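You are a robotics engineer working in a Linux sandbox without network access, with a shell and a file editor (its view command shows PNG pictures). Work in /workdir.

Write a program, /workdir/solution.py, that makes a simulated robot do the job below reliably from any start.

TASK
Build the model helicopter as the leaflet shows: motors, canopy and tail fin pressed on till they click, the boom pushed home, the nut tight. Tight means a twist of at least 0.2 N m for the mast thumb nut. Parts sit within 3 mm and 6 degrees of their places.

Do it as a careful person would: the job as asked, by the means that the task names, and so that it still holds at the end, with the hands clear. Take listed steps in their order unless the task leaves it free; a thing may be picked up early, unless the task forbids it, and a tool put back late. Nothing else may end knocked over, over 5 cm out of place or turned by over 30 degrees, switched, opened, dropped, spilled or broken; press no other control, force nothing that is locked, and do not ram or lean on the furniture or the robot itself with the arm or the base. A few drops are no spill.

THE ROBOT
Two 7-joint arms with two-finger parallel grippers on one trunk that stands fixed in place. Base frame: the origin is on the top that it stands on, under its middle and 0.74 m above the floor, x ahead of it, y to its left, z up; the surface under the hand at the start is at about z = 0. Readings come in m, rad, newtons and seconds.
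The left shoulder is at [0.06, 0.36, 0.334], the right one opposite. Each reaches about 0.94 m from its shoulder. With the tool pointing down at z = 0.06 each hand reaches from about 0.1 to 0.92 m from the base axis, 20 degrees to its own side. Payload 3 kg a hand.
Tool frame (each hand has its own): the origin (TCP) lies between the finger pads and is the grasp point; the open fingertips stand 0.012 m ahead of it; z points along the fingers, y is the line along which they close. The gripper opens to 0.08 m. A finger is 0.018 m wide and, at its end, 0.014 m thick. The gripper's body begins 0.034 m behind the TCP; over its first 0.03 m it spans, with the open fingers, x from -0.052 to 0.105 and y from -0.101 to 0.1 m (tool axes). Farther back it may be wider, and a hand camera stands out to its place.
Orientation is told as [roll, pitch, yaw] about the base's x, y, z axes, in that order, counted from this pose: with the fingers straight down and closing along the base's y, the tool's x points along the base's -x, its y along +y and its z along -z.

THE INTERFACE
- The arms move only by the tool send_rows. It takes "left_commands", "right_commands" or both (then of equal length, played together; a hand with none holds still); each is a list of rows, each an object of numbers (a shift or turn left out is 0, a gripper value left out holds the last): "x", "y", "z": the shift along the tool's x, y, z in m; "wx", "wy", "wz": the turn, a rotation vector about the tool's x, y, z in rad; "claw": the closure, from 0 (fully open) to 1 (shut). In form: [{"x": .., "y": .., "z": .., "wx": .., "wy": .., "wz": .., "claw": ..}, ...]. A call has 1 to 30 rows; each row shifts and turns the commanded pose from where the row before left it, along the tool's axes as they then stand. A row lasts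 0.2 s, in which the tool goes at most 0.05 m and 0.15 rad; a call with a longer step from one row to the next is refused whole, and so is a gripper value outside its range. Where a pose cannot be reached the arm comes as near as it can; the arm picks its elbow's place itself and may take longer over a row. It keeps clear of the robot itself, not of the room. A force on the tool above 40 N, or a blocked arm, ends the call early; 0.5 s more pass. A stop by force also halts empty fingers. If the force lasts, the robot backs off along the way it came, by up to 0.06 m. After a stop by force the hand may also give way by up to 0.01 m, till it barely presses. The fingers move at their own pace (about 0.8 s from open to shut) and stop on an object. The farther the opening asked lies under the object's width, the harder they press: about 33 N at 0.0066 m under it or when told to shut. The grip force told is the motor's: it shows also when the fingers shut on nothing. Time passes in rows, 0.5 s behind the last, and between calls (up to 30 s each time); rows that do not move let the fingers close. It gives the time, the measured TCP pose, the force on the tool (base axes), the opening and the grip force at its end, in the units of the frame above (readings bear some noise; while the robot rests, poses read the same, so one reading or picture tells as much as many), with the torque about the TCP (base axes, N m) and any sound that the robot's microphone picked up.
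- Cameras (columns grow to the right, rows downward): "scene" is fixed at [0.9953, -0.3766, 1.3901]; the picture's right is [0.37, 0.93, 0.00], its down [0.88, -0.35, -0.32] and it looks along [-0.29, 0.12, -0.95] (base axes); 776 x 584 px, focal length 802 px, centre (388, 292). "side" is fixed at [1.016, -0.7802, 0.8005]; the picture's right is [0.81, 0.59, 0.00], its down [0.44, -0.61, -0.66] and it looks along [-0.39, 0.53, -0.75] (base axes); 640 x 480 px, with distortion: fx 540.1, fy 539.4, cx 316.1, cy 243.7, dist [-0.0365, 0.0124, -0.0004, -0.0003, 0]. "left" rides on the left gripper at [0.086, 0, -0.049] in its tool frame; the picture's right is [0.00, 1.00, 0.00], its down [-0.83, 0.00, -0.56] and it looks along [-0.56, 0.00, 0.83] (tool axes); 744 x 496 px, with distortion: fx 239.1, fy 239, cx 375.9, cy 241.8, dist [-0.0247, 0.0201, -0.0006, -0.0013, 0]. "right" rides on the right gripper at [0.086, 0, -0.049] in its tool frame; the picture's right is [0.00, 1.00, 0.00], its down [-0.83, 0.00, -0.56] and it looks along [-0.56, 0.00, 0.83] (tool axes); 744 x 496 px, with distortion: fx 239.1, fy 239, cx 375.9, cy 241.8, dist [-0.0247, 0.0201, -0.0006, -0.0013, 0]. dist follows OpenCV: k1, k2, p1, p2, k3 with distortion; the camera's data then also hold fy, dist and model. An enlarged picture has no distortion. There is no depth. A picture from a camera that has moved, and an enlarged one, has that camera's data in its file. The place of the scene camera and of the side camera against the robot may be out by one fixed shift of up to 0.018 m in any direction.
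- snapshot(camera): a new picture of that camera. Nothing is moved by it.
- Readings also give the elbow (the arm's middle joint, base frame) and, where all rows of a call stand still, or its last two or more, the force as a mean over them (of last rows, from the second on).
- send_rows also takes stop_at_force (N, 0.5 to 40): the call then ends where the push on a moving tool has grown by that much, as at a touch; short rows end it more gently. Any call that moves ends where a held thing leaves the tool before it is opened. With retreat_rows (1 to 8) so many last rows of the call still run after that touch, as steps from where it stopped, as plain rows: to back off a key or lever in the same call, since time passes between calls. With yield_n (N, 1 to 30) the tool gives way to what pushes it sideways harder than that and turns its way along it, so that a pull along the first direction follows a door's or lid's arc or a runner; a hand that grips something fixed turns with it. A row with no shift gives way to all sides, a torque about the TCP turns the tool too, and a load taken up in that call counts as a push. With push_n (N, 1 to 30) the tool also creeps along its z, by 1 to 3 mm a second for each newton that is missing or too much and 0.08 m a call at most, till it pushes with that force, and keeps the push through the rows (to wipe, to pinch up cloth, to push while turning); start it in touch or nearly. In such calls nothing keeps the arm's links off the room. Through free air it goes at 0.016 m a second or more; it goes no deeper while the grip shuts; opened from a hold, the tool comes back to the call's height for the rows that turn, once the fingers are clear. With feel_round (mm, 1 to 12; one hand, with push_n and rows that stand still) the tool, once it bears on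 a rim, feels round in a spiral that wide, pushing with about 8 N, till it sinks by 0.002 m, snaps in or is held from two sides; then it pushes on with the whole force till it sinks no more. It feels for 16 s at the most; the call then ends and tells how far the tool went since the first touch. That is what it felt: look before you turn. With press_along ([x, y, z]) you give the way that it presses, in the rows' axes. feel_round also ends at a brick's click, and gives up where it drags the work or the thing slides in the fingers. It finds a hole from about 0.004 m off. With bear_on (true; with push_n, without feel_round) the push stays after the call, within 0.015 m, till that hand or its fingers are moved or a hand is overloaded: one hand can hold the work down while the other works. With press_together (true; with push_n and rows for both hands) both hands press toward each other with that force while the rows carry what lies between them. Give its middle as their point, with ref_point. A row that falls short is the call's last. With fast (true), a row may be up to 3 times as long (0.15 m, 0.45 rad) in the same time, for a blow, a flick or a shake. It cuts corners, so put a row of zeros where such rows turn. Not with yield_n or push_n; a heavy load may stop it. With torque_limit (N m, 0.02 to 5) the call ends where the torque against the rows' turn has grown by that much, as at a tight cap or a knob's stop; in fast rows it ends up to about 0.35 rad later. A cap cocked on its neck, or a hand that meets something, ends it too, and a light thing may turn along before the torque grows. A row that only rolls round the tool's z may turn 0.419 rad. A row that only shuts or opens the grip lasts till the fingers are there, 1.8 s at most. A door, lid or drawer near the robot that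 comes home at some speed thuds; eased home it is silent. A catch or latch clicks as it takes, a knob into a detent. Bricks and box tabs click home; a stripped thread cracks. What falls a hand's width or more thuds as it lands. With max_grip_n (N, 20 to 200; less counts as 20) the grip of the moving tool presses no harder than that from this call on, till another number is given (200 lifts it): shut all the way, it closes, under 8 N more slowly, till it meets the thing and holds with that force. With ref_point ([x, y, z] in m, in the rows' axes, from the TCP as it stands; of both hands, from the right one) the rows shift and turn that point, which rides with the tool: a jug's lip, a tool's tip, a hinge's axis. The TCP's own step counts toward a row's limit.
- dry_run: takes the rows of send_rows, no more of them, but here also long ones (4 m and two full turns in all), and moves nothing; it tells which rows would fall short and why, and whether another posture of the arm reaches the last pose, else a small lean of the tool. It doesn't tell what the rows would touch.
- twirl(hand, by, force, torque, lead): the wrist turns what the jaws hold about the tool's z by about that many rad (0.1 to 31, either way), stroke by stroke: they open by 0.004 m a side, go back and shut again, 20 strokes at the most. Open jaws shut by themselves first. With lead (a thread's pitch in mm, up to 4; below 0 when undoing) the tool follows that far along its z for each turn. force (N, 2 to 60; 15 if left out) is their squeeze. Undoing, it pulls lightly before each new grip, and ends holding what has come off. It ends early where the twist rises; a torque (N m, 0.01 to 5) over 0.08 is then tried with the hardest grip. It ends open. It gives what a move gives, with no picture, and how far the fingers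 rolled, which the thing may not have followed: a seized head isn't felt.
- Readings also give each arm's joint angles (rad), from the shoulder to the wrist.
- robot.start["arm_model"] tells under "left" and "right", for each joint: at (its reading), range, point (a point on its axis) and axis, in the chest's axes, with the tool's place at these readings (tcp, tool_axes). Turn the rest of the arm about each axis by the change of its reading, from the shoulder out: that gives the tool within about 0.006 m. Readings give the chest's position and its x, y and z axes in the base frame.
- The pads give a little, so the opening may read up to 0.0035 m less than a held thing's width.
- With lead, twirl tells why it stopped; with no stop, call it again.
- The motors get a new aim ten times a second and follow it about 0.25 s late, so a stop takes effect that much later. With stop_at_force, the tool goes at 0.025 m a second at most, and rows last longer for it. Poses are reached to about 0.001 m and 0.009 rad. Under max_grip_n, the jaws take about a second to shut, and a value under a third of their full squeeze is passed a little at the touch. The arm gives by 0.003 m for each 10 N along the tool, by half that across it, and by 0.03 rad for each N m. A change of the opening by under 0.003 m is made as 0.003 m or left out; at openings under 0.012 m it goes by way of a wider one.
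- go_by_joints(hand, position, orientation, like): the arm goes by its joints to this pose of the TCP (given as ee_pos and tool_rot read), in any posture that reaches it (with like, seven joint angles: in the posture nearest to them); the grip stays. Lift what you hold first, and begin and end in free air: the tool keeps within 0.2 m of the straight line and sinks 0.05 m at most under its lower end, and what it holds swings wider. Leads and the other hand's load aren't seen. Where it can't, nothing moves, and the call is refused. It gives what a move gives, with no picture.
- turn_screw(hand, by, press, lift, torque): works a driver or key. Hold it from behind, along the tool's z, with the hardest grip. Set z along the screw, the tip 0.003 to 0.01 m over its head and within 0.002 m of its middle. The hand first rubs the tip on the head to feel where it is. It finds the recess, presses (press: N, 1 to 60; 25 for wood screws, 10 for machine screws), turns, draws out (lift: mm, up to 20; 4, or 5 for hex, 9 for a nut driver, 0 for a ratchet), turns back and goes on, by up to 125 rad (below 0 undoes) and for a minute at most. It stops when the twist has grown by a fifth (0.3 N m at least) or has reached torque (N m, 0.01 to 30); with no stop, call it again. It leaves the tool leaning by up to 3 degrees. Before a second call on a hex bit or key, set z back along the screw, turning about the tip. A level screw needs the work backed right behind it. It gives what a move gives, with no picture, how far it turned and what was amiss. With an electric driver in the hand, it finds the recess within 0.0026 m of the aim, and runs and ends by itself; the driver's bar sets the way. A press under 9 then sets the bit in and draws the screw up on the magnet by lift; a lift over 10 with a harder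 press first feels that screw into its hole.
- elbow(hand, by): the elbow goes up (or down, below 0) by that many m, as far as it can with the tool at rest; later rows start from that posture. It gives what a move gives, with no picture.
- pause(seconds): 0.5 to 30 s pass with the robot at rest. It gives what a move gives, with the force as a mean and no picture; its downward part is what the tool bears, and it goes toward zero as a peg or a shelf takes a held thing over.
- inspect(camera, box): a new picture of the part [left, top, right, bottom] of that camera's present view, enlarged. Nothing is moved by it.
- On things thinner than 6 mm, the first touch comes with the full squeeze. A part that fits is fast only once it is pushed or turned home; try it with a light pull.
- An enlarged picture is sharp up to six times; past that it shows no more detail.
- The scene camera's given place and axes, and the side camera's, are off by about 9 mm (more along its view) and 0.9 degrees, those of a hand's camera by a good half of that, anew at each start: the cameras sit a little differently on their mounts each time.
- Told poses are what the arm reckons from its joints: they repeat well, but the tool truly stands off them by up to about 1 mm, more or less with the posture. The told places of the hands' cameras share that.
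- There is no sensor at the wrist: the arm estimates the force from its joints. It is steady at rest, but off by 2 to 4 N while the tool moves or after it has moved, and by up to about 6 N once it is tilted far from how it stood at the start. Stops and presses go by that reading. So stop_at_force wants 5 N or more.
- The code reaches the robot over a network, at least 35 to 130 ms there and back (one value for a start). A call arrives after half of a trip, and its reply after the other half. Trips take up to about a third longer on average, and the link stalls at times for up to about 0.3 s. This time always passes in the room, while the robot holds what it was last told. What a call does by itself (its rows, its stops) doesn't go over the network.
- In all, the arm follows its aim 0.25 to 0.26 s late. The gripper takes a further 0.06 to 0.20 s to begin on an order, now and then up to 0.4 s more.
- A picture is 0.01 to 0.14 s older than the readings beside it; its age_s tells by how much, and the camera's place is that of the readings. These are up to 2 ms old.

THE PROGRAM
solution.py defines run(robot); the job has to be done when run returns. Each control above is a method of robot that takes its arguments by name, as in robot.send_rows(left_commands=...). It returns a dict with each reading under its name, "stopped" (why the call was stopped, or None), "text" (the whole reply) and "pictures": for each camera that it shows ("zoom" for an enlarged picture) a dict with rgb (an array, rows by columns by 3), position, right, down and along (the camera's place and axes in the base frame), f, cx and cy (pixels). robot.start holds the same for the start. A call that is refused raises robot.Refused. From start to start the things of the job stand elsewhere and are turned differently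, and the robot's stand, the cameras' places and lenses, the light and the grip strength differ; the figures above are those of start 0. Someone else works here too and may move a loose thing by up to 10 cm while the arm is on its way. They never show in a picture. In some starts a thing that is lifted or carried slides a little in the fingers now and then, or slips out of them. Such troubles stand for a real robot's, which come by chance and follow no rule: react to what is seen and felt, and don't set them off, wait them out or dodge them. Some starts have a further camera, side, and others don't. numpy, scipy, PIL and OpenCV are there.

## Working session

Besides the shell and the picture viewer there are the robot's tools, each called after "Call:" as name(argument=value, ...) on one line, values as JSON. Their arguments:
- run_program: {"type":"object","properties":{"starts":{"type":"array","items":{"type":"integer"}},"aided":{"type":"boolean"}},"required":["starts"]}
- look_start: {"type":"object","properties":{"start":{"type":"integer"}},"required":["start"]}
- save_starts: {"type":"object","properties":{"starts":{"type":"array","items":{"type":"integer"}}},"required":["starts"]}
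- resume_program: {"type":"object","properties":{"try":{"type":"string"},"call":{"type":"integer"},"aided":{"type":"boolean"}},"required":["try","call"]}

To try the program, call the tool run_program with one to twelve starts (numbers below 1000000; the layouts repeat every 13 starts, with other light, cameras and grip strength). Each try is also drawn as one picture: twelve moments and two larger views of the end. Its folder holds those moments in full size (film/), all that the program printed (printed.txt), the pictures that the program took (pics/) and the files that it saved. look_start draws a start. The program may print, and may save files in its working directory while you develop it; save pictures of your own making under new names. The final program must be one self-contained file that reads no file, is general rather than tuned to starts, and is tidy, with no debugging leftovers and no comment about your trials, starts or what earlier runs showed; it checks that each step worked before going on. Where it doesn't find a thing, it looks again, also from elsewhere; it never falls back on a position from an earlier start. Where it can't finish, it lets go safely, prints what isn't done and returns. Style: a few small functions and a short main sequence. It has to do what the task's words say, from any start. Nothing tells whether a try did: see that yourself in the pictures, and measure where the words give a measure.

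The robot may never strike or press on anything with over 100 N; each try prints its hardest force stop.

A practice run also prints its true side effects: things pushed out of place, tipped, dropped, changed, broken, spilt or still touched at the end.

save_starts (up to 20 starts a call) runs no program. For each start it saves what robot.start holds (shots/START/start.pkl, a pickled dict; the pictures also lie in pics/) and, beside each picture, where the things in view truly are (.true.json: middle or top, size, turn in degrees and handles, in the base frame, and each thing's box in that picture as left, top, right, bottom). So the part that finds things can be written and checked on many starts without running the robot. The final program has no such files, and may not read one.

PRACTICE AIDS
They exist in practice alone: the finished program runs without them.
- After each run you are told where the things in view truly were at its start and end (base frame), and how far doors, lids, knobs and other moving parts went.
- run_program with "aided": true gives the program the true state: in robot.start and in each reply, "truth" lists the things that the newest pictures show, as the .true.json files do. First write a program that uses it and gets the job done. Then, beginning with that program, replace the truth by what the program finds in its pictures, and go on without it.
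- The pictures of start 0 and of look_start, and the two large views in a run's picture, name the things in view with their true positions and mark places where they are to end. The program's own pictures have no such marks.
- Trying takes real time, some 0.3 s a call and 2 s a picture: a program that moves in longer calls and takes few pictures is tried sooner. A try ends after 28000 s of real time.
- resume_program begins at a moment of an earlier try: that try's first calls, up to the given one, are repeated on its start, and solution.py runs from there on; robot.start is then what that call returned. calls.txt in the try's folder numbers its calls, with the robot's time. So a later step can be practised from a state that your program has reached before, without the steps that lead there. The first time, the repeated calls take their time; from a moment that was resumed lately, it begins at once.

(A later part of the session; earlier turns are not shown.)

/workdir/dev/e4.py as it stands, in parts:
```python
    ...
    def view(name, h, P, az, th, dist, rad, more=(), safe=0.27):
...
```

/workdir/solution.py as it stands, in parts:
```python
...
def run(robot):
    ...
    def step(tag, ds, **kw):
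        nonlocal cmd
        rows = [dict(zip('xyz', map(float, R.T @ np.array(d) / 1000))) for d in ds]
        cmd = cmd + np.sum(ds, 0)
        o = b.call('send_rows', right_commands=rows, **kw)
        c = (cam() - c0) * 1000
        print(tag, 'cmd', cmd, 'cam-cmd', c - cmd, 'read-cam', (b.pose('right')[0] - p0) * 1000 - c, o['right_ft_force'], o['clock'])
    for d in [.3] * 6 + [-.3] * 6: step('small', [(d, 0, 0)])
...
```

View /workdir/m.png

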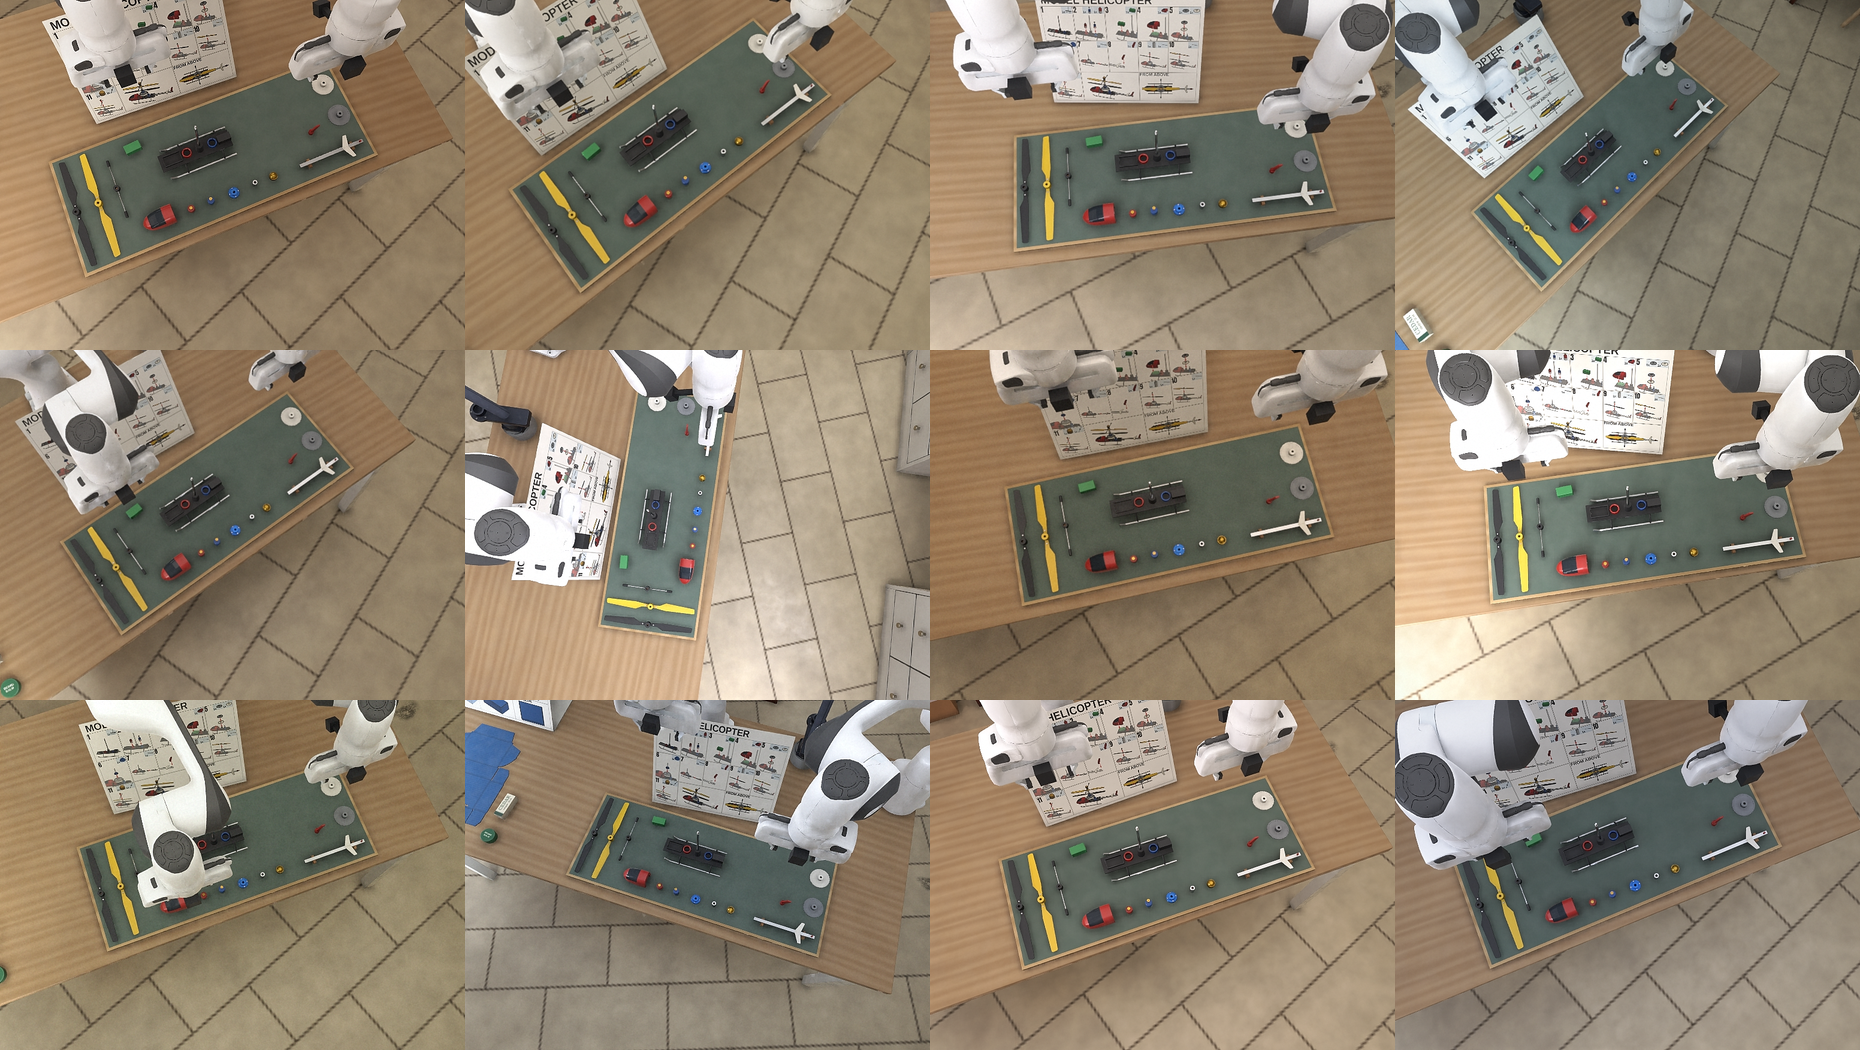

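```bash
mkdir -p /workdir/src; cd /workdir; cat > src/a_geo.py <<'EOF'
"""Builds the model helicopter. Lengths are in mm, angles in degrees, forces in N."""
import itertools

import cv2
import numpy as np
from numpy.linalg import inv, norm
from scipy.spatial.transform import Rotation


class Trouble(Exception):
    """A step did not work."""


# ---------------------------------------------------------------- geometry

def frame(place=(0, 0, 0), turn=(0, 0, 0)):
    """Pose from a place and a rotation vector."""
    pose = np.eye(4)
    pose[:3, :3] = Rotation.from_rotvec(turn, degrees=True).as_matrix()
    pose[:3, 3] = place
    return pose


def level(x=0.0, y=0.0, z=0.0, yaw=0.0):
    return frame((x, y, z), (0, 0, yaw))


def turn_of(pose):
    return Rotation.from_matrix(pose[:3, :3]).as_rotvec(degrees=True)


def yaw_of(pose):
    return np.degrees(np.arctan2(pose[1, 0], pose[0, 0]))


def apply(pose, points):
    return np.asarray(points) @ pose[:3, :3].T + pose[:3, 3]


def unit(vectors):
    return vectors / (norm(vectors, axis=-1, keepdims=True) + 1e-12)


def lathe(profile, x=0, y=0, sides=32):
    """Upright body of revolution from (radius, height) pairs."""
    a = np.arange(sides) * 2 * np.pi / sides
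    return np.array([np.c_[x + r * np.cos(a), y + r * np.sin(a), np.full(sides, z)] for r, z in profile])


def rod(profile, y=0, z=0):
    """Body of revolution along x from (radius, x) pairs."""
    return lathe(profile, y, z, 12)[..., [2, 0, 1]]


def disc(radius, z, x=0):
    return lathe([(radius, z), (radius, z + 0.02)], x)


def prism(outline, low, high, axis=2):
    return np.array([np.insert(np.array(outline, float), axis, end, axis=1) for end in (low, high)])


def box(x0, x1, y0, y1, z0, z1):
    return prism([(x0, y0), (x1, y0), (x1, y1), (x0, y1)], z0, z1)


class Shape:
    """A union of convex bodies, each a stack of outlines, with points sampled along its edges."""

    def __init__(self, bodies, step=1.0):
        self.bodies, self.hulls, edges = bodies, [], []
        for corner in bodies:
            ahead, sides = np.roll(corner, -1, 1), corner.shape[1]
            caps = np.repeat(unit(np.cross(corner, ahead).sum(1))[:, None], sides, 1)
            walls = unit(np.cross(ahead[1:] - corner[:-1], corner[1:] - ahead[:-1]))
            normal = np.concatenate([caps[:1], walls, caps[-1:]])
            outward = np.concatenate([corner[:1], corner]) - corner.mean((0, 1))
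            normal *= np.sign((outward * normal).sum(-1, keepdims=True))
            edges += [np.stack([corner, ahead, normal[:-1], normal[1:]], 2),
                      np.stack([corner[:-1], corner[1:], normal[1:-1], np.roll(normal[1:-1], 1, 1)], 2)]
            planes = normal.reshape(-1, 3)[sides - 1:1 - sides]
            self.hulls.append((planes, (corner.reshape(-1, 3) @ planes.T).max(0)))
        edges = np.concatenate([e.reshape(-1, 4, 3) for e in edges])
        counts = np.ceil((norm(edges[:, 1] - edges[:, 0], axis=1) - 0.1) / step).clip(0).astype(int)
        share = np.concatenate([(np.arange(n) + 0.5) / n for n in counts if n])[:, None]
        edges = np.repeat(edges, counts, 0)
        self.points = edges[:, 0] * (1 - share) + edges[:, 1] * share
        self.tangents, self.faces = unit(edges[:, 1] - edges[:, 0]), edges[:, 2:]

    def distance(self, points):
        """How far the nearest of the points stays away."""
        return min((points @ planes.T - offsets).max(1).min() for planes, offsets in self.hulls)

    def hides(self, points, eye):
        hidden = np.zeros(len(points), bool)
        for planes, offsets in self.hulls:
            rate = (eye - points) @ planes.T
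            cross = (offsets - 0.1 - points @ planes.T) / np.where(rate == 0, 1e-9, rate)
            hidden |= np.where(rate < 0, cross, 0).max(1) < np.where(rate >= 0, cross, 1).min(1).clip(max=1)
        return hidden

    def outline(self, pose, eye, others=()):
        """Points and tangents of the edges that show from the eye, with other (shape, pose) in the way."""
        facing = ((apply(inv(pose), eye) - self.points)[:, None] * self.faces).sum(2) > 0
        sharp = (self.faces[:, 0] * self.faces[:, 1]).sum(1) < 0.8
        shown = np.flatnonzero((facing[:, 0] != facing[:, 1]) | (sharp & facing[:, 0]))
        for shape, at in [(self, pose), *others]:
            shown = shown[~shape.hides(apply(inv(at) @ pose, self.points[shown]), apply(inv(at), eye))]
        return apply(pose, self.points[shown]), self.tangents[shown] @ pose[:3, :3].T

EOF
cat > src/c_see.py <<'EOF'

# ---------------------------------------------------------------- pictures

class Picture:
    """An undistorted picture from a camera at a known pose, with the things that block its view."""

    def __init__(self, data, pose, blockers=()):
        self.rgb, self.f, self.centre = data['rgb'], data['f'], np.array([data['cx'], data['cy']])
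        self.pose, self.blockers = pose, list(blockers)
        self.size = np.array(self.rgb.shape[1::-1])
        self.smooth = cv2.GaussianBlur(np.sqrt(self.rgb.astype(np.float32) + 10), (0, 0), 0.8)

    def project(self, points):
        seen = apply(inv(self.pose), points)
        return seen[..., :2] / seen[..., 2:].clip(1) * self.f + self.centre

    def sample(self, image, pixels):
        return cv2.remap(image, (pixels - 0.5).astype(np.float32), None, cv2.INTER_CUBIC,
                         borderMode=cv2.BORDER_REPLICATE)

    def edges(self, shape, pose):
        """The shape's edge points in view, their pixels and the edges' normals in the picture."""
        points, tangents = shape.outline(pose, self.pose[:3, 3], self.blockers)
        pixels = self.project(points)
        normals = unit(self.project(points + 0.1 * tangents) - pixels)[:, ::-1] * (-1, 1)
        inside = ((pixels > 4) & (pixels < self.size - 4)).all(1)
        return points[inside], pixels[inside], normals[inside]

    def misses(self, pixels, normals, reach):
        """How far along each normal the likeliest edge lies, in pixels; NaN where there is none."""
        steps = np.arange(-reach - 2, reach + 2.1, 0.5)
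        line = pixels[:, None] + steps[:, None] * normals[:, None]
        profile = sum(self.sample(self.smooth, line + k * normals[:, None, ::-1] * (-1, 1)) for k in (-1.5, 0, 1.5))
        slope, steps = norm(profile[:, 4:] - profile[:, :-4], axis=2) / 3, steps[3:-3]
        before, here, after = slope[:, :-2], slope[:, 1:-1], slope[:, 2:]
        merit = (here >= before) * (here > after) * (here > 0.35) * np.sqrt(here) * np.exp(-(steps / reach) ** 2)
        found = steps + 0.25 * (before - after) / np.minimum(before - 2 * here + after, -1e-6)
        return np.where(merit.max(1) > 0, found[np.arange(len(found)), merit.argmax(1)], np.nan)

    def agreement(self, shape, pose, shifts, slack):
        """For each shift of the pose, the share of the shape's edges that the picture shows within the slack."""
        points, _, normals = self.edges(shape, pose)
        if not len(points):
            return np.zeros(len(shifts))
        some = slice(None, None, len(points) // 200 + 1)
        pixels = self.project(points[some] + shifts[:, None])
        sector = np.round(np.arctan2(normals[some, 1], normals[some, 0]) / np.pi * 8).astype(int) % 8
        column, row = np.moveaxis(pixels.clip(0, self.size - 1).astype(int), -1, 0)
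        radius = slack * self.f / apply(inv(self.pose), points)[:, 2].mean()
        return self.edge_maps(max(1, round(radius)))[sector, row, column].mean(1)

    def edge_maps(self, radius):
        """Nearness to an edge, for each of eight directions."""
        maps = self.__dict__.setdefault('maps', {})
        if radius not in maps:
            dx, dy = (cv2.Sobel(self.smooth, cv2.CV_32F, *order, scale=0.25) for order in ((1, 0), (0, 1)))
            xx, xy, yy = (dx * dx).sum(2), (dx * dy).sum(2), (dy * dy).sum(2)
            strength, angle = np.sqrt(xx + yy), np.arctan2(2 * xy, xx - yy)
            edge = (strength > 0.5) & (strength > 1.2 * cv2.blur(strength, (5, 5)))
            away = [cv2.distanceTransform((~edge | (np.cos(angle - k * np.pi / 4) < 0.75)).astype(np.uint8),
                                          cv2.DIST_L2, 3) for k in range(8)]
            maps[radius] = np.exp(-0.5 * (np.minimum(away, 5 * radius) / radius) ** 2)
        return maps[radius]


def grid(spans, step):
    return np.array(list(itertools.product(*(np.arange(-(s // step), s // step + 1) * step for s in spans))), float)


def search(views, pose, spans, yaws=(0,), step=1.0):
    """The pose within the spans (along its own axes) whose edges the (picture, shape) views show best."""
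    shifts = grid(spans, step) @ pose[:3, :3].T
    scores = np.array([sum(picture.agreement(shape, pose @ level(yaw=yaw), shifts, 0.7 * step)
                           for picture, shape in views) for yaw in yaws])
    turn, shift = np.unravel_index(scores.argmax(), scores.shape)
    return frame(shifts[shift]) @ pose @ level(yaw=yaws[turn])


def refine(views, pose, expected, doubt):
    """Fits a pose to the edges in the views; doubt is how far each of its six values may stray from the expected.

    Returns the pose and the share of the edges that were found.
    """
    for reach in (8, 6, 4, 3, 2, 2):
        slopes, misses = [], []
        for picture, shape in views:
            points, pixels, normals = picture.edges(shape, pose)
            if len(points):
                across = np.c_[normals * picture.f, -(normals * (pixels - picture.centre)).sum(1)]
                pull = across / apply(inv(picture.pose), points)[:, 2:] @ picture.pose[:3, :3].T @ pose[:3, :3]
                slopes.append(np.c_[pull, np.radians(np.cross(apply(inv(pose), points), pull))])
                misses.append(picture.misses(pixels, normals, reach))
        if not misses:
            return pose, 0.0
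        misses = np.concatenate(misses)
        slope, miss = np.concatenate(slopes)[np.isfinite(misses)], misses[np.isfinite(misses)]
        back, trust, step = inv(pose) @ expected, 1 / np.square(doubt), np.zeros(6)
        for _ in range(8):
            weighted = slope.T * 0.2 / (1 + ((miss - slope @ step) / (0.25 * reach)) ** 2)
            step = np.linalg.solve(weighted @ slope + np.diag(trust),
                                   weighted @ miss + trust * np.r_[back[:3, 3], turn_of(back)])
        pose = pose @ frame(step[:3], step[3:])
    return pose, np.sum(np.abs(miss) < 1.2) / len(misses)

EOF
cat > src/b_models.py <<'EOF'

# ---------------------------------------------------------------- the hand and the kit

CAMERA = frame((86, 0, -49)) @ frame(turn=(0, -34.23, 0)) @ level(yaw=90)


def fingers(opening):
    def section(x, y0, y1, z):
        return [(-x, y0, z), (x, y0, z), (x, y1, z), (-x, y1, z)]
    pad = [(-8.7, -5.7), (8.7, -5.7), (8.7, 9.7), (5.95, 11.86), (-5.95, 11.86), (-8.7, 9.7)]
    root = [(11.64, -33), (11.64, -24), (12.64, -23), (16.5, -23), (17.54, -24), (17.54, -33)]
    bodies = [prism(pad, 0, 9.53, 1), prism(pad, 9.53, 14.44, 1), prism(root, -10.41, 10.41, 0),
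              np.array([section(8.7, 8.19, 15.74, -5.7), section(10.41, 17.54, 25.34, -22.68)]),
              box(-10.41, 10.41, 17.54, 25.33, -33, -22.68)]
    return [(body + (0, opening / 2, 0)) * (1, side, 1) for body in bodies for side in (1, -1)]


HAND = [box(-20, 20, -101, 101, -60, -34), box(-32, 32, -103, 103, -100, -60), box(-53, -30, -16, 16, -81, -46),
        prism([(92.7, -50.5), (107.9, -71), (89.1, -83), (74.2, -63.9)], -12.5, 12.5, 1),
        prism([(78, -69.6), (82, -78), (30.7, -98), (27, -90)], -6, 6, 1),
        lathe([(46, -150), (46, -100)], sides=12), lathe([(90, -300), (135, -230), (135, -180), (70, -125)], sides=12)]


def hub(radius, height):
    return [lathe([(radius, 0), (radius, height - 0.5), (radius - 0.5, height)]), disc(3.3, height)]


def wheel(radius, height):
    return hub(9, 14) + [lathe([(radius, 0), (radius, height)])]


def motor(top):
    return [lathe([(9, 0), (9, 13.7)]), lathe([(9, 13.7), (9, 27.2), (8.2, 28)]), lathe([(4.2, top - 7), (4.2, top)])]


def rotor(hand):
    pieces = ([(9, 4.6), (30, 5.4), (30, -7), (9, -4.6)],
              [(30, 5.4), (50, 15), (143, 9), (148, -4), (145, -7), (52, -9.4), (30, -7)])
    return hub(9, 16) + [prism(np.array(piece) * (end, end * hand), 0.5, 3) for piece in pieces for end in (1, -1)]


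def shell():
    a = np.radians(np.linspace(0, 180, 19))
    across, up = np.sign(np.cos(a)) * np.abs(np.cos(a)) ** 0.57, np.abs(np.sin(a)) ** 0.57
    sections = zip((0, 12, 24, 38, 52, 64, 74, 84), (24, 24.5, 24.5, 24, 23, 20.6, 15.7, 2.5),
                   (41.5, 42.6, 42, 39, 33, 28, 20, 4))
    return [np.array([np.c_[np.full(19, -x), width * across, height * up] for x, width, height in sections])]


BODIES = {
    'chassis': [box(-112, 87, -24, 24, 28, 32), box(51, 87, -9.5, 9.5, 32, 51), box(87, 87.02, -5.1, 5.1, 36.3, 46.7),
                lathe([(11, 32), (9, 62)]), lathe([(3, 62), (3, 188), (2, 189)]),
                box(-101.3, -99.1, -15.1, 15.1, 32, 38), box(-53.7, -51.5, -15.1, 15.1, 32, 38),
                box(-101.3, -51.5, -15.1, -12.9, 32, 38), box(-101.3, -51.5, 12.9, 15.1, 32, 38),
                *(lathe([(12.5, 32), (12.5, 44)], x) for x in (-36, 36)), *(disc(10.5, 44, x) for x in (-36, 36)),
                *(rod([(2.6, -80), (2.6, 90)], y, 2.6) for y in (-42, 42))],
    'red motor': motor(35), 'blue motor': motor(48),
    'battery': [np.array([box(c - 22, 22 - c, c - 12, 12 - c, z, z)[0] for c, z in ((0, 0), (0, 19), (1, 20))])],
    'canopy': shell(),
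    'white gear': wheel(31, 4), 'grey gear': wheel(31, 4), 'swash plate': wheel(15, 6), 'sleeve': hub(6.5, 26),
    'black rotor': rotor(-1), 'yellow rotor': rotor(1),
    'balance bar': hub(8, 14) + [rod([(1.2, -66), (1.2, 66)], 0, 4),
                                 *(rod([(4, 66 * end), (4, 82 * end), (2, 84 * end)], 0, 4) for end in (1, -1))],
    'boom': [box(0, 190, -4.9, 4.9, 0, 9.6), lathe([(2.5, 9.6), (2.5, 17), (1.5, 18)], 180),
             *(prism([(127, 0), (145, 0), (153, 32 * end), (143, 32 * end)], 9.6, 11.6) for end in (1, -1))],
    'fin': [lathe([(7, 0), (7, 11)]), prism([(-7, 11), (8.5, 11), (19, 42), (8, 42)], -1.8, 1.8, 1)],
    'nut': [lathe([(11, 0), (11, 12.5)]), lathe([(9.8, 12.5), (9.2, 15.1), (7.5, 17.3), (4.9, 19), (1.7, 19.9)])],
}
SHAPES = {name: Shape(bodies) for name, bodies in BODIES.items()}

EOF
cat > src/d_arm.py <<'EOF'

# ---------------------------------------------------------------- the arms

def grip_pose(place, heading, lean):
    """Tool pose with the camera's side toward the heading and the fingers leaning that way."""
    return level(*place, heading) @ frame(turn=(180, 0, 0)) @ frame(turn=(0, lean, 0))


def camera_pose(data):
    pose = frame(1000 * np.array(data['position']))
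    pose[:3, :3] = Rotation.from_matrix(np.c_[data['right'], data['down'], data['along']]).as_matrix()
    return pose


class Arm:
    """One arm with its gripper and hand camera."""

    def __init__(self, robot, side):
        self.robot, self.side, self.reply = robot, side, robot.start
        self.lens = robot.start['pictures'][side]
        self.least_heading = -75 if side == 'left' else 25
        self.mount, self.correction = inv(self.pose) @ camera_pose(self.lens), np.eye(4)

    @property
    def pose(self):
        pose = frame(1000 * np.array(self.reply[self.side + '_ee_pos']))
        pose[:3, :3] = Rotation.from_euler('xyz', self.reply[self.side + '_tool_rot']).as_matrix() * (-1, 1, -1)
        return pose

    @property
    def opening(self):
        return 1000 * self.reply[self.side + '_opening']

    def heading(self, pose):
        """The pose's heading, counted within the range through which this wrist can roll."""
        return (np.degrees(np.arctan2(pose[0, 1], -pose[1, 1])) - self.least_heading) % 360 + self.least_heading

    def path(self, goals, step=45, start=None):
        """Poses at most a row apart that lead through the goals."""
        poses = [self.pose if start is None else start]
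        for goal in goals:
            here = poses[-1]
            shift, swing = goal[:3, 3] - here[:3, 3], self.heading(goal) - self.heading(here)
            tilt = turn_of(inv(level(yaw=swing) @ here) @ goal)
            count = int(max(norm(shift) / step, np.hypot(swing, norm(tilt)) / 7.5)) + 1
            for share in np.arange(1, count + 1) / count:
                poses.append(level(*(here[:3, 3] + share * shift), share * swing) @ frame(-here[:3, 3]) @ here
                             @ frame(turn=share * tilt))
        return poses

    def rows(self, poses):
        steps = (inv(a) @ b for a, b in zip(poses, poses[1:]))
        return [dict(zip(('x', 'y', 'z', 'wx', 'wy', 'wz'), np.r_[s[:3, 3] / 1000, np.radians(turn_of(s))].tolist()))
                for s in steps]

    def send(self, rows, **options):
        """Plays rows and tells why they were stopped, if they were."""
        for first in range(0, len(rows), 30):
            self.reply = self.robot.send_rows(**{self.side + '_commands': rows[first:first + 30]}, **options)
            if self.reply['stopped']:
                return self.reply['stopped']

    def move(self, *goals, step=45):
        stopped = self.send(self.rows(self.path(goals, step)))
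        left = inv(self.pose) @ goals[-1]
        if stopped or norm(left[:3, 3]) > 4 or norm(turn_of(left)) > 3:
            raise Trouble(f'the {self.side} arm did not get where it should ({stopped or "out of reach"})')

    def open_to(self, width, **options):
        self.send([{'claw': float(np.clip(1 - width / 80, 0, 1))}], **options)

    def look(self, points, margin=8):
        """An enlarged picture of the points."""
        size, f = np.array(self.lens['rgb'].shape[1::-1]), self.lens['f']
        seen = apply(inv(self.pose @ self.mount @ self.correction), points)
        pixels = seen[:, :2] / seen[:, 2:].clip(20) * f + (self.lens['cx'], self.lens['cy'])
        low, high = pixels.min(0), pixels.max(0)
        half = size / 2 * np.clip(((high - low + 2 * margin * f / seen[:, 2].clip(20).min()) / size).max(), 1 / 6, 1)
        middle = np.clip((low + high) / 2, half, size - half)
        window = np.r_[middle - half, middle + half].round().astype(int).tolist()
        data = self.robot.inspect(camera=self.side, box=window)['pictures']['zoom']
        tool = camera_pose(data) @ inv(self.mount)
        picture = Picture(data, camera_pose(data) @ self.correction, [(Shape(fingers(self.opening), 20), tool)])
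        picture.tool = tool
        return picture

    def calibrate(self):
        """Finds how the camera sits on its mount from pictures of the fingers."""
        views = []
        for width in (12, 44, 80):
            self.open_to(width)
            shape = Shape(fingers(self.opening))
            picture = self.look(apply(self.pose, shape.points), 12)
            picture.pose, picture.blockers = CAMERA, []
            views.append((picture, shape))
        pose = search(views, np.eye(4), (14, 14, 14), step=2.0)
        pose = search(views, pose, (2, 2, 2), step=0.5)
        pose, share = refine(views, pose, pose, (5, 5, 5, 1, 1, 1))
        self.correction = inv(self.mount) @ inv(pose) @ CAMERA
        print('CAL', self.side, share, self.correction[:3, 3], turn_of(self.correction))
        return views

EOF
cat > dev/mk.sh <<'EOF'
#!/bin/bash
# usage: mk.sh experiment.py
cd /workdir; cat src/a_geo.py src/b_models.py src/c_see.py src/d_arm.py > dev/core.py; cat dev/core.py dev/dbg.py "$@" > solution.py; python3 -c "import ast;ast.parse(open('/workdir/solution.py').read())"
EOF
chmod +x dev/mk.sh
cat > dev/dbg.py <<'EOF'

import pickle
np.set_printoptions(suppress=True, precision=2, linewidth=160)
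def p6(T): return np.r_[T[:3, 3], turn_of(T)]
def draw(items, out, cols=2, sc=1.0):
    ims = {}
    for pic, shape, pose in items:
        im = ims.setdefault(id(pic), cv2.resize(pic.rgb, None, fx=sc, fy=sc, interpolation=cv2.INTER_AREA if sc < 1 else cv2.INTER_CUBIC))
        if shape is None: continue
        for u in pic.edges(shape, pose)[1] * sc - 0.5:
            cv2.circle(im, (int(u[0]*16), int(u[1]*16)), 10, (255,0,255), -1, cv2.LINE_AA, 4)
    ims = list(ims.values()); h = max(i.shape[0] for i in ims); w = max(i.shape[1] for i in ims)
    W = np.zeros((h*((len(ims)+cols-1)//cols), w*cols, 3), np.uint8)
    for k, i in enumerate(ims): W[(k//cols)*h:(k//cols)*h+i.shape[0], (k%cols)*w:(k%cols)*w+i.shape[1]] = i
    cv2.imwrite(out, W[..., ::-1])
def say(arm, tag=''):
    r = arm.reply; s = arm.side
    print(tag, 'pos', arm.pose[:3, 3], 'F', r[s+'_ft_force'], 'T', r[s+'_ft_torque'], 'open', arm.opening, 'grip', r[s+'_gripper_force'], 'stop', r['stopped'], [l for l in r['text'].split('\n') if not l.startswith(('left_', 'right_', 'chest', 'clock', 'left joints', 'right joints'))])
EOF
dev/mk.sh; cd dev; cat > t1.py <<'EOF'
exec(open('/workdir/dev/core.py').read()); exec(open('/workdir/dev/dbg.py').read())
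import time
print(CAMERA)
D = pickle.load(open('/workdir/runs/004_start3/D.pkl','rb'))
print([k for k in D if k[:2]=='f_'])
for h in ('right','left'):
    views=[(Picture(d,CAMERA),Shape(fingers(d['opening']*1000))) for k,d in D.items() if k[:2]=='f_' and d['hand']==h]
    t=time.time()
    pose = search(views, np.eye(4), (14, 14, 14), step=2.0); print(p6(pose), time.time()-t)
    pose = search(views, pose, (2, 2, 2), step=0.5); print(p6(pose))
    pose, share = refine(views, pose, pose, (5, 5, 5, 1, 1, 1))
    print(h, share, p6(inv(CAMERA)@inv(pose)@CAMERA), time.time()-t)
EOF
python3 t1.py
```

```text
[[  0.    -0.83  -0.56  86.  ]
 [  1.     0.     0.     0.  ]
 [  0.    -0.56   0.83 -49.  ]
 [  0.     0.     0.     1.  ]]
['f_right_80_-1', 'f_right_80_1', 'f_right_40_-1', 'f_right_40_1', 'f_right_10_0', 'f_left_80_-1', 'f_left_80_1', 'f_left_40_-1', 'f_left_40_1', 'f_left_10_0']
[2. 0. 0. 0. 0. 0.] 0.5093710422515869
[ 1.  -0.5  1.   0.   0.   0. ]
right 0.7377349839523154 [ 1.    1.34  0.08 -0.03 -0.23 -0.04] 0.9482016563415527
[0. 4. 8. 0. 0. 0.] 0.40760254859924316
[0.5 3.  8.  0.  0.  0. ]
left 0.5298449612403101 [-3.27  4.53 -6.08 -0.17 -0.13 -0.31] 0.8084681034088135
```

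```bash
cd /workdir
cat > dev/x0.py <<'EOF'

NAMES = {'chassis': 'helicopter chassis', 'battery': 'flight battery', 'canopy': 'helicopter canopy', 'white gear': 'white main gear', 'grey gear': 'grey main gear',
         'sleeve': 'mast sleeve', 'boom': 'tail boom', 'fin': 'tail fin', 'nut': 'mast thumb nut'}
OFF = {'chassis': 11, 'canopy': 42, 'boom': -95, 'fin': -6}
LOG = []
def truth(robot, name):
    tr = robot.inspect(camera='scene', box=[0, 0, 776, 584])['truth']
    t = [t for t in tr if t['name'] == NAMES.get(name, name)]
    return t[0] if t else None
def guess(robot, name):
    t = truth(robot, name)
    return level(1000 * t['centre'][0], 1000 * t['centre'][1], 1000 * t['foot_top_z'][0], t['yaw'] + (90 if name == 'balance bar' else 0)) @ level(OFF.get(name, 0))
def measure(arm, name, pose, spans=(6, 6, 0), doubt=(3, 3, 1, .1, .1, 3), blockers=(), part=None, tag=''):
    shape = SHAPES[name]
    pic = arm.look(apply(pose, shape.points if part is None else part))
    pic.blockers += blockers
    found = search([(pic, shape)], pose, spans, step=.5)
    found, share = refine([(pic, shape)], found, pose, doubt)
    print('measure', tag, name, 'share %.2f' % share, 'diff', p6(inv(pose) @ found), 'at', found[:3, 3])
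    LOG.append((pic, shape, found))
    return found, pic
def pick(arm, name, pose, height, az, th, x=0, width=50, force=None):
    at = apply(pose, (x, 0, height))
    arm.move(grip_pose((*arm.pose[:2, 3], 260), arm.heading(arm.pose), th), grip_pose((*at[:2], 260), az, th), grip_pose(at + (0, 0, 45), az, th))
    pose, _ = measure(arm, name, pose)
    at = apply(pose, (x, 0, height))
    arm.open_to(width)
    arm.move(grip_pose(at + (0, 0, 20), az, th), grip_pose(at, az, th), step=15)
    arm.open_to(0); say(arm, 'closed')
    held = inv(arm.pose) @ pose
    arm.move(grip_pose(at + (0, 0, 30), az, th), step=15)
    return held
def inhand(arm, name, held):
    pose, pic = measure(arm, name, arm.pose @ held, (3, 3, 0), (2, 2, .5, .5, .5, 2), tag='inhand')
    return inv(pic.tool) @ pose
def shove(arm, vec, force, step=1.0, tag=''):
    stop = arm.send(arm.rows(arm.path([frame(vec) @ arm.pose], step)), stop_at_force=force)
    say(arm, 'shove ' + tag + str(vec)); return stop
def servo(arm, goal):
    for i in range(4):
        arm.move(goal, step=10)
        e = arm.pose[:3, 3] - goal[:3, 3]
        if norm(e[:2]) < .35: break
    print('servo', i, e)
def save():
    for k in range(0, len(LOG), 12): draw(LOG[k:k + 12], f'fits{k // 12}.png', 4, .64)
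EOF
cat > dev/x1.py <<'EOF'
def run(robot):
    L, R = Arm(robot, 'left'), Arm(robot, 'right')
    try:
        L.move(grip_pose((450, 420, 330), 180, 0))
        R.move(grip_pose((560, -250, 280), 180, 20))
        R.calibrate()
        ch = guess(robot, 'chassis')
        for name, x, az in (('red motor', -36, 140), ('blue motor', 36, 220)):
            held = pick(R, name, guess(robot, name), 27, 90, 30)
            held = inhand(R, name, held)
            at = apply(ch, (x, 0, 0))
            R.move(grip_pose((*R.pose[:2, 3], 260), 90, 30), grip_pose((*at[:2], 260), az, 30), grip_pose(at + (35, 0, 120), az, 30))
            ch, _ = measure(R, 'chassis', ch, blockers=[(SHAPES[name], R.pose @ held)], part=box(x - 30, x + 30, -25, 25, 30, 50).reshape(-1, 3))
            held = inhand(R, name, held)
            seat = level(*apply(ch, (x, 0, 32)), az) @ level(yaw=-R.heading(R.pose) + yaw_of(R.pose @ held)) @ inv(held)
            R.move(frame((0, 0, 40)) @ seat)
            servo(R, frame((0, 0, 15)) @ seat)
            print('seat', seat[:3, 3])
            for i in range(7):
                if shove(R, (0, 0, -3), 28): break
            R.reply = robot.pause(seconds=.5); say(R, 'rest')
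            print(truth(robot, name), truth(robot, 'chassis'))
            if x > 0:
                shove(R, (0, 4, 0), 15); shove(R, (0, -4, 0), 15)
                print(truth(robot, name), truth(robot, 'chassis'))
            R.open_to(26); say(R, 'open')
            R.move(frame((0, 0, 50)) @ R.pose)
            measure(R, name, ch @ level(x, 0, 32), (0, 0, 3), (1, 1, 3, .1, .1, 1))
    except Trouble as t:
        print('TROUBLE', t)
    save()
EOF
dev/mk.sh dev/x0.py dev/x1.py
```

```text
(no output)
```

Call:
run_program(starts=[3], aided=true)

```text
start 3: the program ran to its end; ended at 42 s after 34 calls; force stops 0; side effects: none; picture: runs/007_start3/film.png
truly, at the start (base frame, m): helicopter chassis middle [0.56, -0.211, 0.104], turned 90.0 degrees; flight battery middle [0.48, -0.365, 0.019], turned 94.0 degrees; white main gear middle [0.505, 0.202, 0.016], turned 90.0 degrees; grey main gear middle [0.608, 0.202, 0.016], turned 90.0 degrees; swash plate middle [0.7, -0.16, 0.016], turned 90.0 degrees; mast sleeve middle [0.7, -0.1, 0.022], turned 90.0 degrees; black rotor middle [0.59, -0.558, 0.017], turned -180.0 degrees; yellow rotor middle [0.59, -0.498, 0.017], turned -180.0 degrees; balance bar middle [0.57, -0.442, 0.016], turned 90.0 degrees; tail boom middle [0.705, 0.125, 0.03], turned 90.0 degrees; red motor middle [0.7, -0.28, 0.026], turned 90.0 degrees; blue motor middle [0.7, -0.225, 0.033], turned 90.0 degrees; helicopter canopy middle [0.69, -0.368, 0.031], turned 90.0 degrees; mast thumb nut middle [0.7, -0.045, 0.019], turned 90.0 degrees; tail fin middle [0.625, 0.111, 0.03], turned 90.0 degrees; helicopter project board middle [0.59, -0.17, 0.011], turned 90.0 degrees
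truly, at the end (base frame, m): helicopter chassis middle [0.56, -0.211, 0.104], turned 90.0 degrees; flight battery middle [0.48, -0.365, 0.019], turned 94.0 degrees; white main gear middle [0.505, 0.202, 0.016], turned 90.0 degrees; grey main gear middle [0.608, 0.202, 0.016], turned 90.0 degrees; swash plate middle [0.7, -0.16, 0.016], turned 90.0 degrees; mast sleeve middle [0.7, -0.1, 0.022], turned 90.0 degrees; black rotor middle [0.59, -0.558, 0.017], turned -180.0 degrees; yellow rotor middle [0.59, -0.498, 0.017], turned -180.0 degrees; balance bar middle [0.57, -0.442, 0.016], turned 90.0 degrees; tail boom middle [0.705, 0.125, 0.03], turned 90.0 degrees; red motor middle [0.561, -0.236, 0.06], turned 140.0 degrees; blue motor middle [0.7, -0.225, 0.033], turned 90.0 degrees; helicopter canopy middle [0.69, -0.368, 0.031], turned 90.0 degrees; mast thumb nut middle [0.7, -0.045, 0.019], turned 90.0 degrees; tail fin middle [0.625, 0.111, 0.03], turned 90.0 degrees; helicopter project board middle [0.59, -0.17, 0.011], turned 90.0 degrees
CAL right 0.6537809426924381 [ 0.99  1.38 -0.32] [ 0.1  -0.23  0.01]
measure  red motor share 0.75 diff [ 0.7   0.63 -0.7   0.02  0.03 -0.03] at [ 699.37 -279.3     8.3 ]
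closed pos [ 699.7 -278.8   36. ] F [-1.6, 0.0, 2.4] T [-0.17, -0.04, -0.08] open 17.0 grip 43.0 stop None []
measure inhand red motor share 0.81 diff [-0.28 -0.27 -0.01  0.27  0.53  0.15] at [ 700.11 -279.59   37.07]
measure  chassis share 0.79 diff [ 0.5   1.15 -1.3   0.16  0.04  0.26] at [ 558.85 -199.5     7.7 ]
measure inhand red motor share 0.85 diff [0.44 0.36 0.11 0.09 0.22 0.06] at [ 594.73 -236.64  101.08]
servo 0 [ 0.11  0.02 -0.43]
seat [ 558.69 -235.12   67.53]
shove (0, 0, -3) pos [ 558.5 -235.1   79.3] F [-0.5, 0.1, 0.6] T [-0.06, -0.27, 0.09] open 17.0 grip 43.3 stop None []
shove (0, 0, -3) pos [ 558.8 -235.7   76.3] F [-0.1, 0.5, 0.5] T [0.06, -0.17, -0.05] open 17.0 grip 42.7 stop None []
shove (0, 0, -3) pos [ 558.8 -235.6   73.1] F [0.2, 0.7, 1.8] T [-0.14, -0.09, 0.1] open 17.0 grip 42.9 stop None []
shove (0, 0, -3) pos [ 559.  -235.5   70.7] F [0.7, 1.0, 1.6] T [-0.16, -0.25, -0.01] open 17.0 grip 43.0 stop None []
shove (0, 0, -3) pos [ 559.4 -235.6   69.5] F [-2.0, 1.3, 7.5] T [-0.3, -0.23, 0.12] open 17.0 grip 43.2 stop None []
shove (0, 0, -3) pos [ 559.5 -235.7   69.4] F [-4.8, 3.0, 16.1] T [-0.27, -0.19, 0.13] open 17.0 grip 43.2 stop None []
shove (0, 0, -3) pos [ 559.7 -235.7   69.3] F [-6.9, 3.0, 21.4] T [-0.3, -0.18, 0.13] open 17.0 grip 42.7 stop None []
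rest pos [ 559.8 -235.7   69.3] F [-6.3, 3.1, 21.2] T [-0.31, -0.16, 0.14] open 17.0 grip 42.5 stop None []
{'name': 'red motor', 'centre': [0.561, -0.236, 0.059], 'size': [0.018, 0.018, 0.035], 'yaw': 140.0, 'tilt': 1, 'foot_top_z': [0.042, 0.077]} {'name': 'helicopter chassis', 'centre': [0.56, -0.211, 0.104], 'size': [0.202, 0.09, 0.189], 'yaw': 90.0, 'tilt': 0, 'foot_top_z': [0.009, 0.198]}
open pos [ 560.  -235.9   69.7] F [0.8, 1.3, 1.4] T [-0.18, -0.04, 0.16] open 26.0 grip 0.0 stop None []
TROUBLE the right arm did not get where it should (out of reach)
```

```bash
cd /workdir/runs/007_start3; ls; tail -12 calls.txt | cut -c1-400
```

```text
calls.txt
film
film.png
fits0.png
pics
printed.txt
solution.py
23 29.4 s send_rows
24 30.8 s send_rows
25 32.2 s send_rows
26 33.6 s send_rows
27 35.0 s send_rows
28 36.4 s send_rows
29 37.8 s send_rows
30 38.9 s pause
31 39.0 s inspect
32 39.2 s inspect
33 41.1 s send_rows
34 42.1 s send_rows
```

View /workdir/runs/007_start3/film.png

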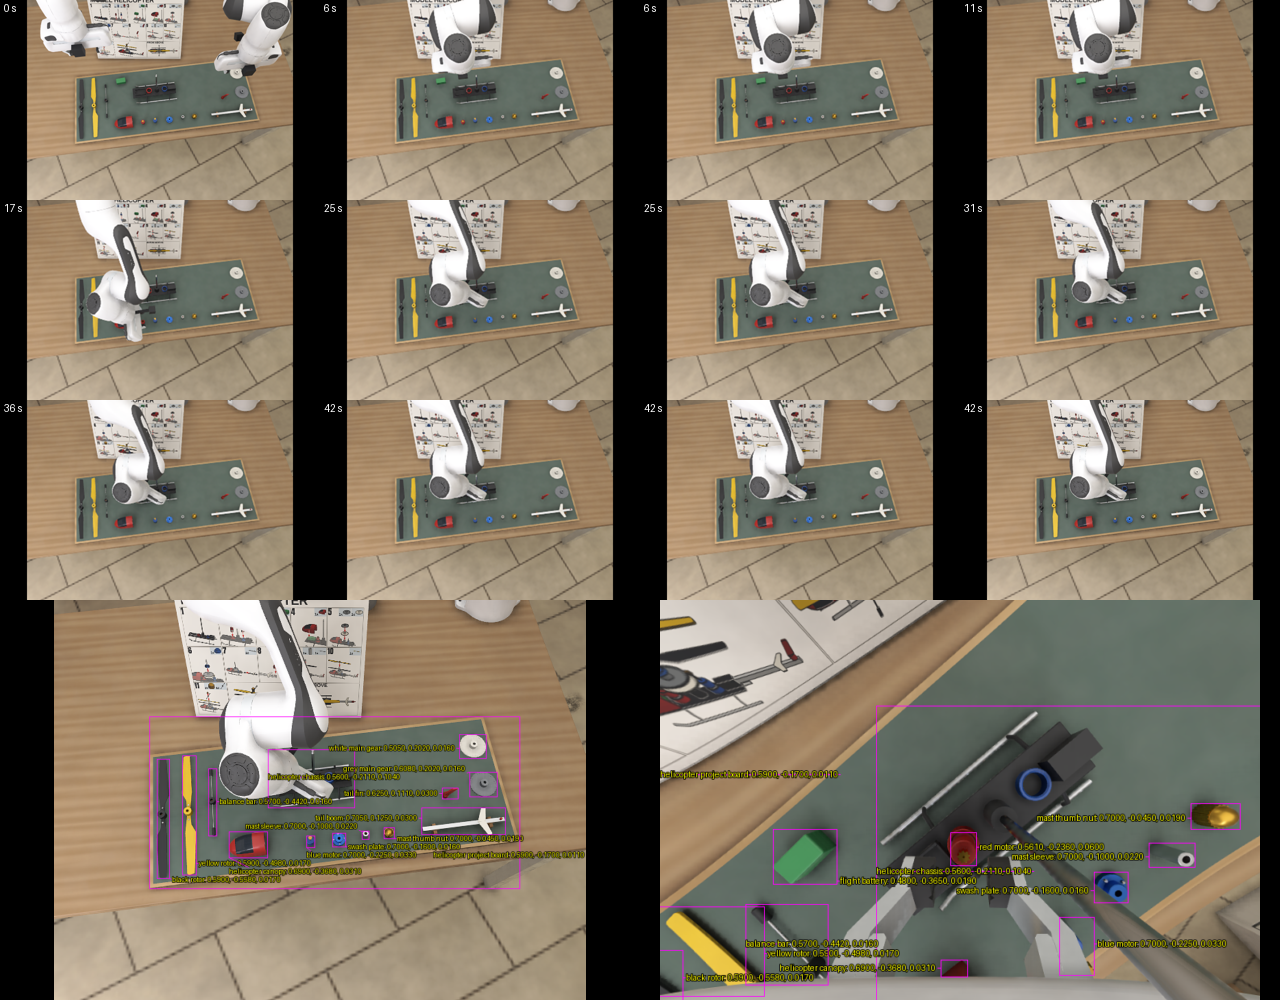

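View /workdir/runs/007_start3/fits0.png

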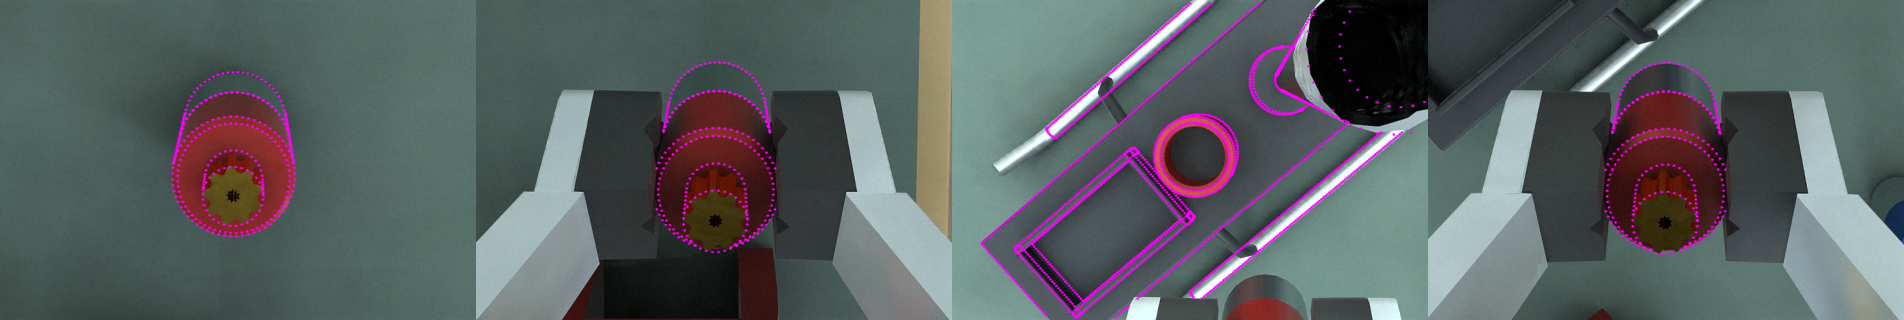

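```bash
cd /workdir; cat > dev/x2.py <<'EOF'
def run(robot):
    robot.start['pictures'] = PICS = {h: dict(rgb=np.zeros((496, 744, 3)), f=239.1, cx=375.9, cy=241.8, position=[0,0,0], right=[1,0,0], down=[0,1,0], along=[0,0,1]) for h in ('left', 'right')}
    R = Arm(robot, 'right')
    say(R, 'start')
    for i in range(4):
        shove(R, (-.5, .4, -1.5), 20)
        print(truth(robot, 'red motor'))
    R.open_to(26); say(R, 'open')
    R.send([{}] * 3); say(R, 'still')
    R.send(R.rows(R.path([frame((0, 0, 50)) @ R.pose]))); say(R, 'up50')
    R.send(R.rows(R.path([frame((0, 0, 10)) @ R.pose]))); say(R, 'up10')
    print(truth(robot, 'red motor'))
EOF
dev/mk.sh dev/x0.py dev/x2.py
```

```text
(no output)
```

Call:
resume_program(try="runs/007_start3", call=30, aided=true)

```text
start 3: the program ran to its end; ended at 48 s after 13 calls; force stops 0; side effects: none; picture: runs/008_start3/film.png
truly, at the start (base frame, m): helicopter chassis middle [0.56, -0.211, 0.104], turned 90.0 degrees; flight battery middle [0.48, -0.365, 0.019], turned 94.0 degrees; white main gear middle [0.505, 0.202, 0.016], turned 90.0 degrees; grey main gear middle [0.608, 0.202, 0.016], turned 90.0 degrees; swash plate middle [0.7, -0.16, 0.016], turned 90.0 degrees; mast sleeve middle [0.7, -0.1, 0.022], turned 90.0 degrees; black rotor middle [0.59, -0.558, 0.017], turned -180.0 degrees; yellow rotor middle [0.59, -0.498, 0.017], turned -180.0 degrees; balance bar middle [0.57, -0.442, 0.016], turned 90.0 degrees; tail boom middle [0.705, 0.125, 0.03], turned 90.0 degrees; red motor middle [0.7, -0.28, 0.026], turned 90.0 degrees; blue motor middle [0.7, -0.225, 0.033], turned 90.0 degrees; helicopter canopy middle [0.69, -0.368, 0.031], turned 90.0 degrees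; mast thumb nut middle [0.7, -0.045, 0.019], turned 90.0 degrees; tail fin middle [0.625, 0.111, 0.03], turned 90.0 degrees; helicopter project board middle [0.59, -0.17, 0.011], turned 90.0 degrees
truly, at the end (base frame, m): helicopter chassis middle [0.56, -0.21, 0.104], turned 90.0 degrees; flight battery middle [0.48, -0.365, 0.019], turned 94.0 degrees; white main gear middle [0.505, 0.202, 0.016], turned 90.0 degrees; grey main gear middle [0.608, 0.202, 0.016], turned 90.0 degrees; swash plate middle [0.7, -0.16, 0.016], turned 90.0 degrees; mast sleeve middle [0.7, -0.1, 0.022], turned 90.0 degrees; black rotor middle [0.59, -0.558, 0.017], turned -180.0 degrees; yellow rotor middle [0.59, -0.498, 0.017], turned -180.0 degrees; balance bar middle [0.57, -0.442, 0.016], turned 90.0 degrees; tail boom middle [0.705, 0.125, 0.03], turned 90.0 degrees; red motor middle [0.561, -0.235, 0.059], turned 140.0 degrees; blue motor middle [0.7, -0.225, 0.033], turned 90.0 degrees; helicopter canopy middle [0.69, -0.368, 0.031], turned 90.0 degrees; mast thumb nut middle [0.7, -0.045, 0.019], turned 90.0 degrees; tail fin middle [0.625, 0.111, 0.03], turned 90.0 degrees; helicopter project board middle [0.59, -0.17, 0.011], turned 90.0 degrees
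start pos [ 560.  -235.6   69.3] F [-6.3, 3.1, 21.2] T [-0.31, -0.16, 0.14] open 17.0 grip 42.7 stop None []
shove (-0.5, 0.4, -1.5) pos [ 559.7 -235.8   68.5] F [-7.2, 0.7, 23.7] T [-0.26, -0.08, 0.1] open 17.0 grip 43.2 stop None ['heard: snap']
{'name': 'red motor', 'centre': [0.561, -0.236, 0.059], 'size': [0.018, 0.018, 0.035], 'yaw': 140.0, 'tilt': 1, 'foot_top_z': [0.041, 0.076]}
shove (-0.5, 0.4, -1.5) pos [ 559.8 -235.8   68.5] F [-7.4, 0.7, 26.1] T [-0.25, -0.08, 0.09] open 17.0 grip 43.2 stop None []
{'name': 'red motor', 'centre': [0.561, -0.236, 0.059], 'size': [0.018, 0.018, 0.035], 'yaw': 140.0, 'tilt': 1, 'foot_top_z': [0.041, 0.076]}
shove (-0.5, 0.4, -1.5) pos [ 559.9 -235.7   68.5] F [-7.2, 0.7, 30.8] T [-0.27, -0.13, 0.11] open 17.0 grip 43.3 stop None []
{'name': 'red motor', 'centre': [0.561, -0.236, 0.059], 'size': [0.018, 0.018, 0.035], 'yaw': 140.0, 'tilt': 0, 'foot_top_z': [0.041, 0.076]}
shove (-0.5, 0.4, -1.5) pos [ 560.1 -235.7   68.4] F [-8.9, -1.4, 33.5] T [-0.28, -0.09, 0.13] open 17.0 grip 43.0 stop None []
{'name': 'red motor', 'centre': [0.561, -0.236, 0.059], 'size': [0.018, 0.018, 0.035], 'yaw': 140.0, 'tilt': 0, 'foot_top_z': [0.041, 0.076]}
open pos [ 560.2 -235.7   68. ] F [-0.6, 0.7, 1.0] T [-0.16, -0.19, 0.08] open 26.0 grip 0.0 stop None []
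still pos [ 560.2 -235.7   68. ] F [-0.6, 0.6, 0.7] T [-0.17, -0.19, 0.08] open 26.0 grip 0.0 stop None []
up50 pos [ 557.5 -234.2  106.6] F [-1.2, 1.1, -0.7] T [-0.12, -0.25, -0.12] open 26.0 grip 0.0 stop None []
up10 pos [ 557.2 -234.2  115.7] F [-0.7, 0.8, -1.0] T [0.01, -0.05, -0.04] open 26.0 grip 0.1 stop None []
{'name': 'red motor', 'centre': [0.561, -0.235, 0.059], 'size': [0.018, 0.018, 0.035], 'yaw': 140.0, 'tilt': 0, 'foot_top_z': [0.041, 0.076]}
```

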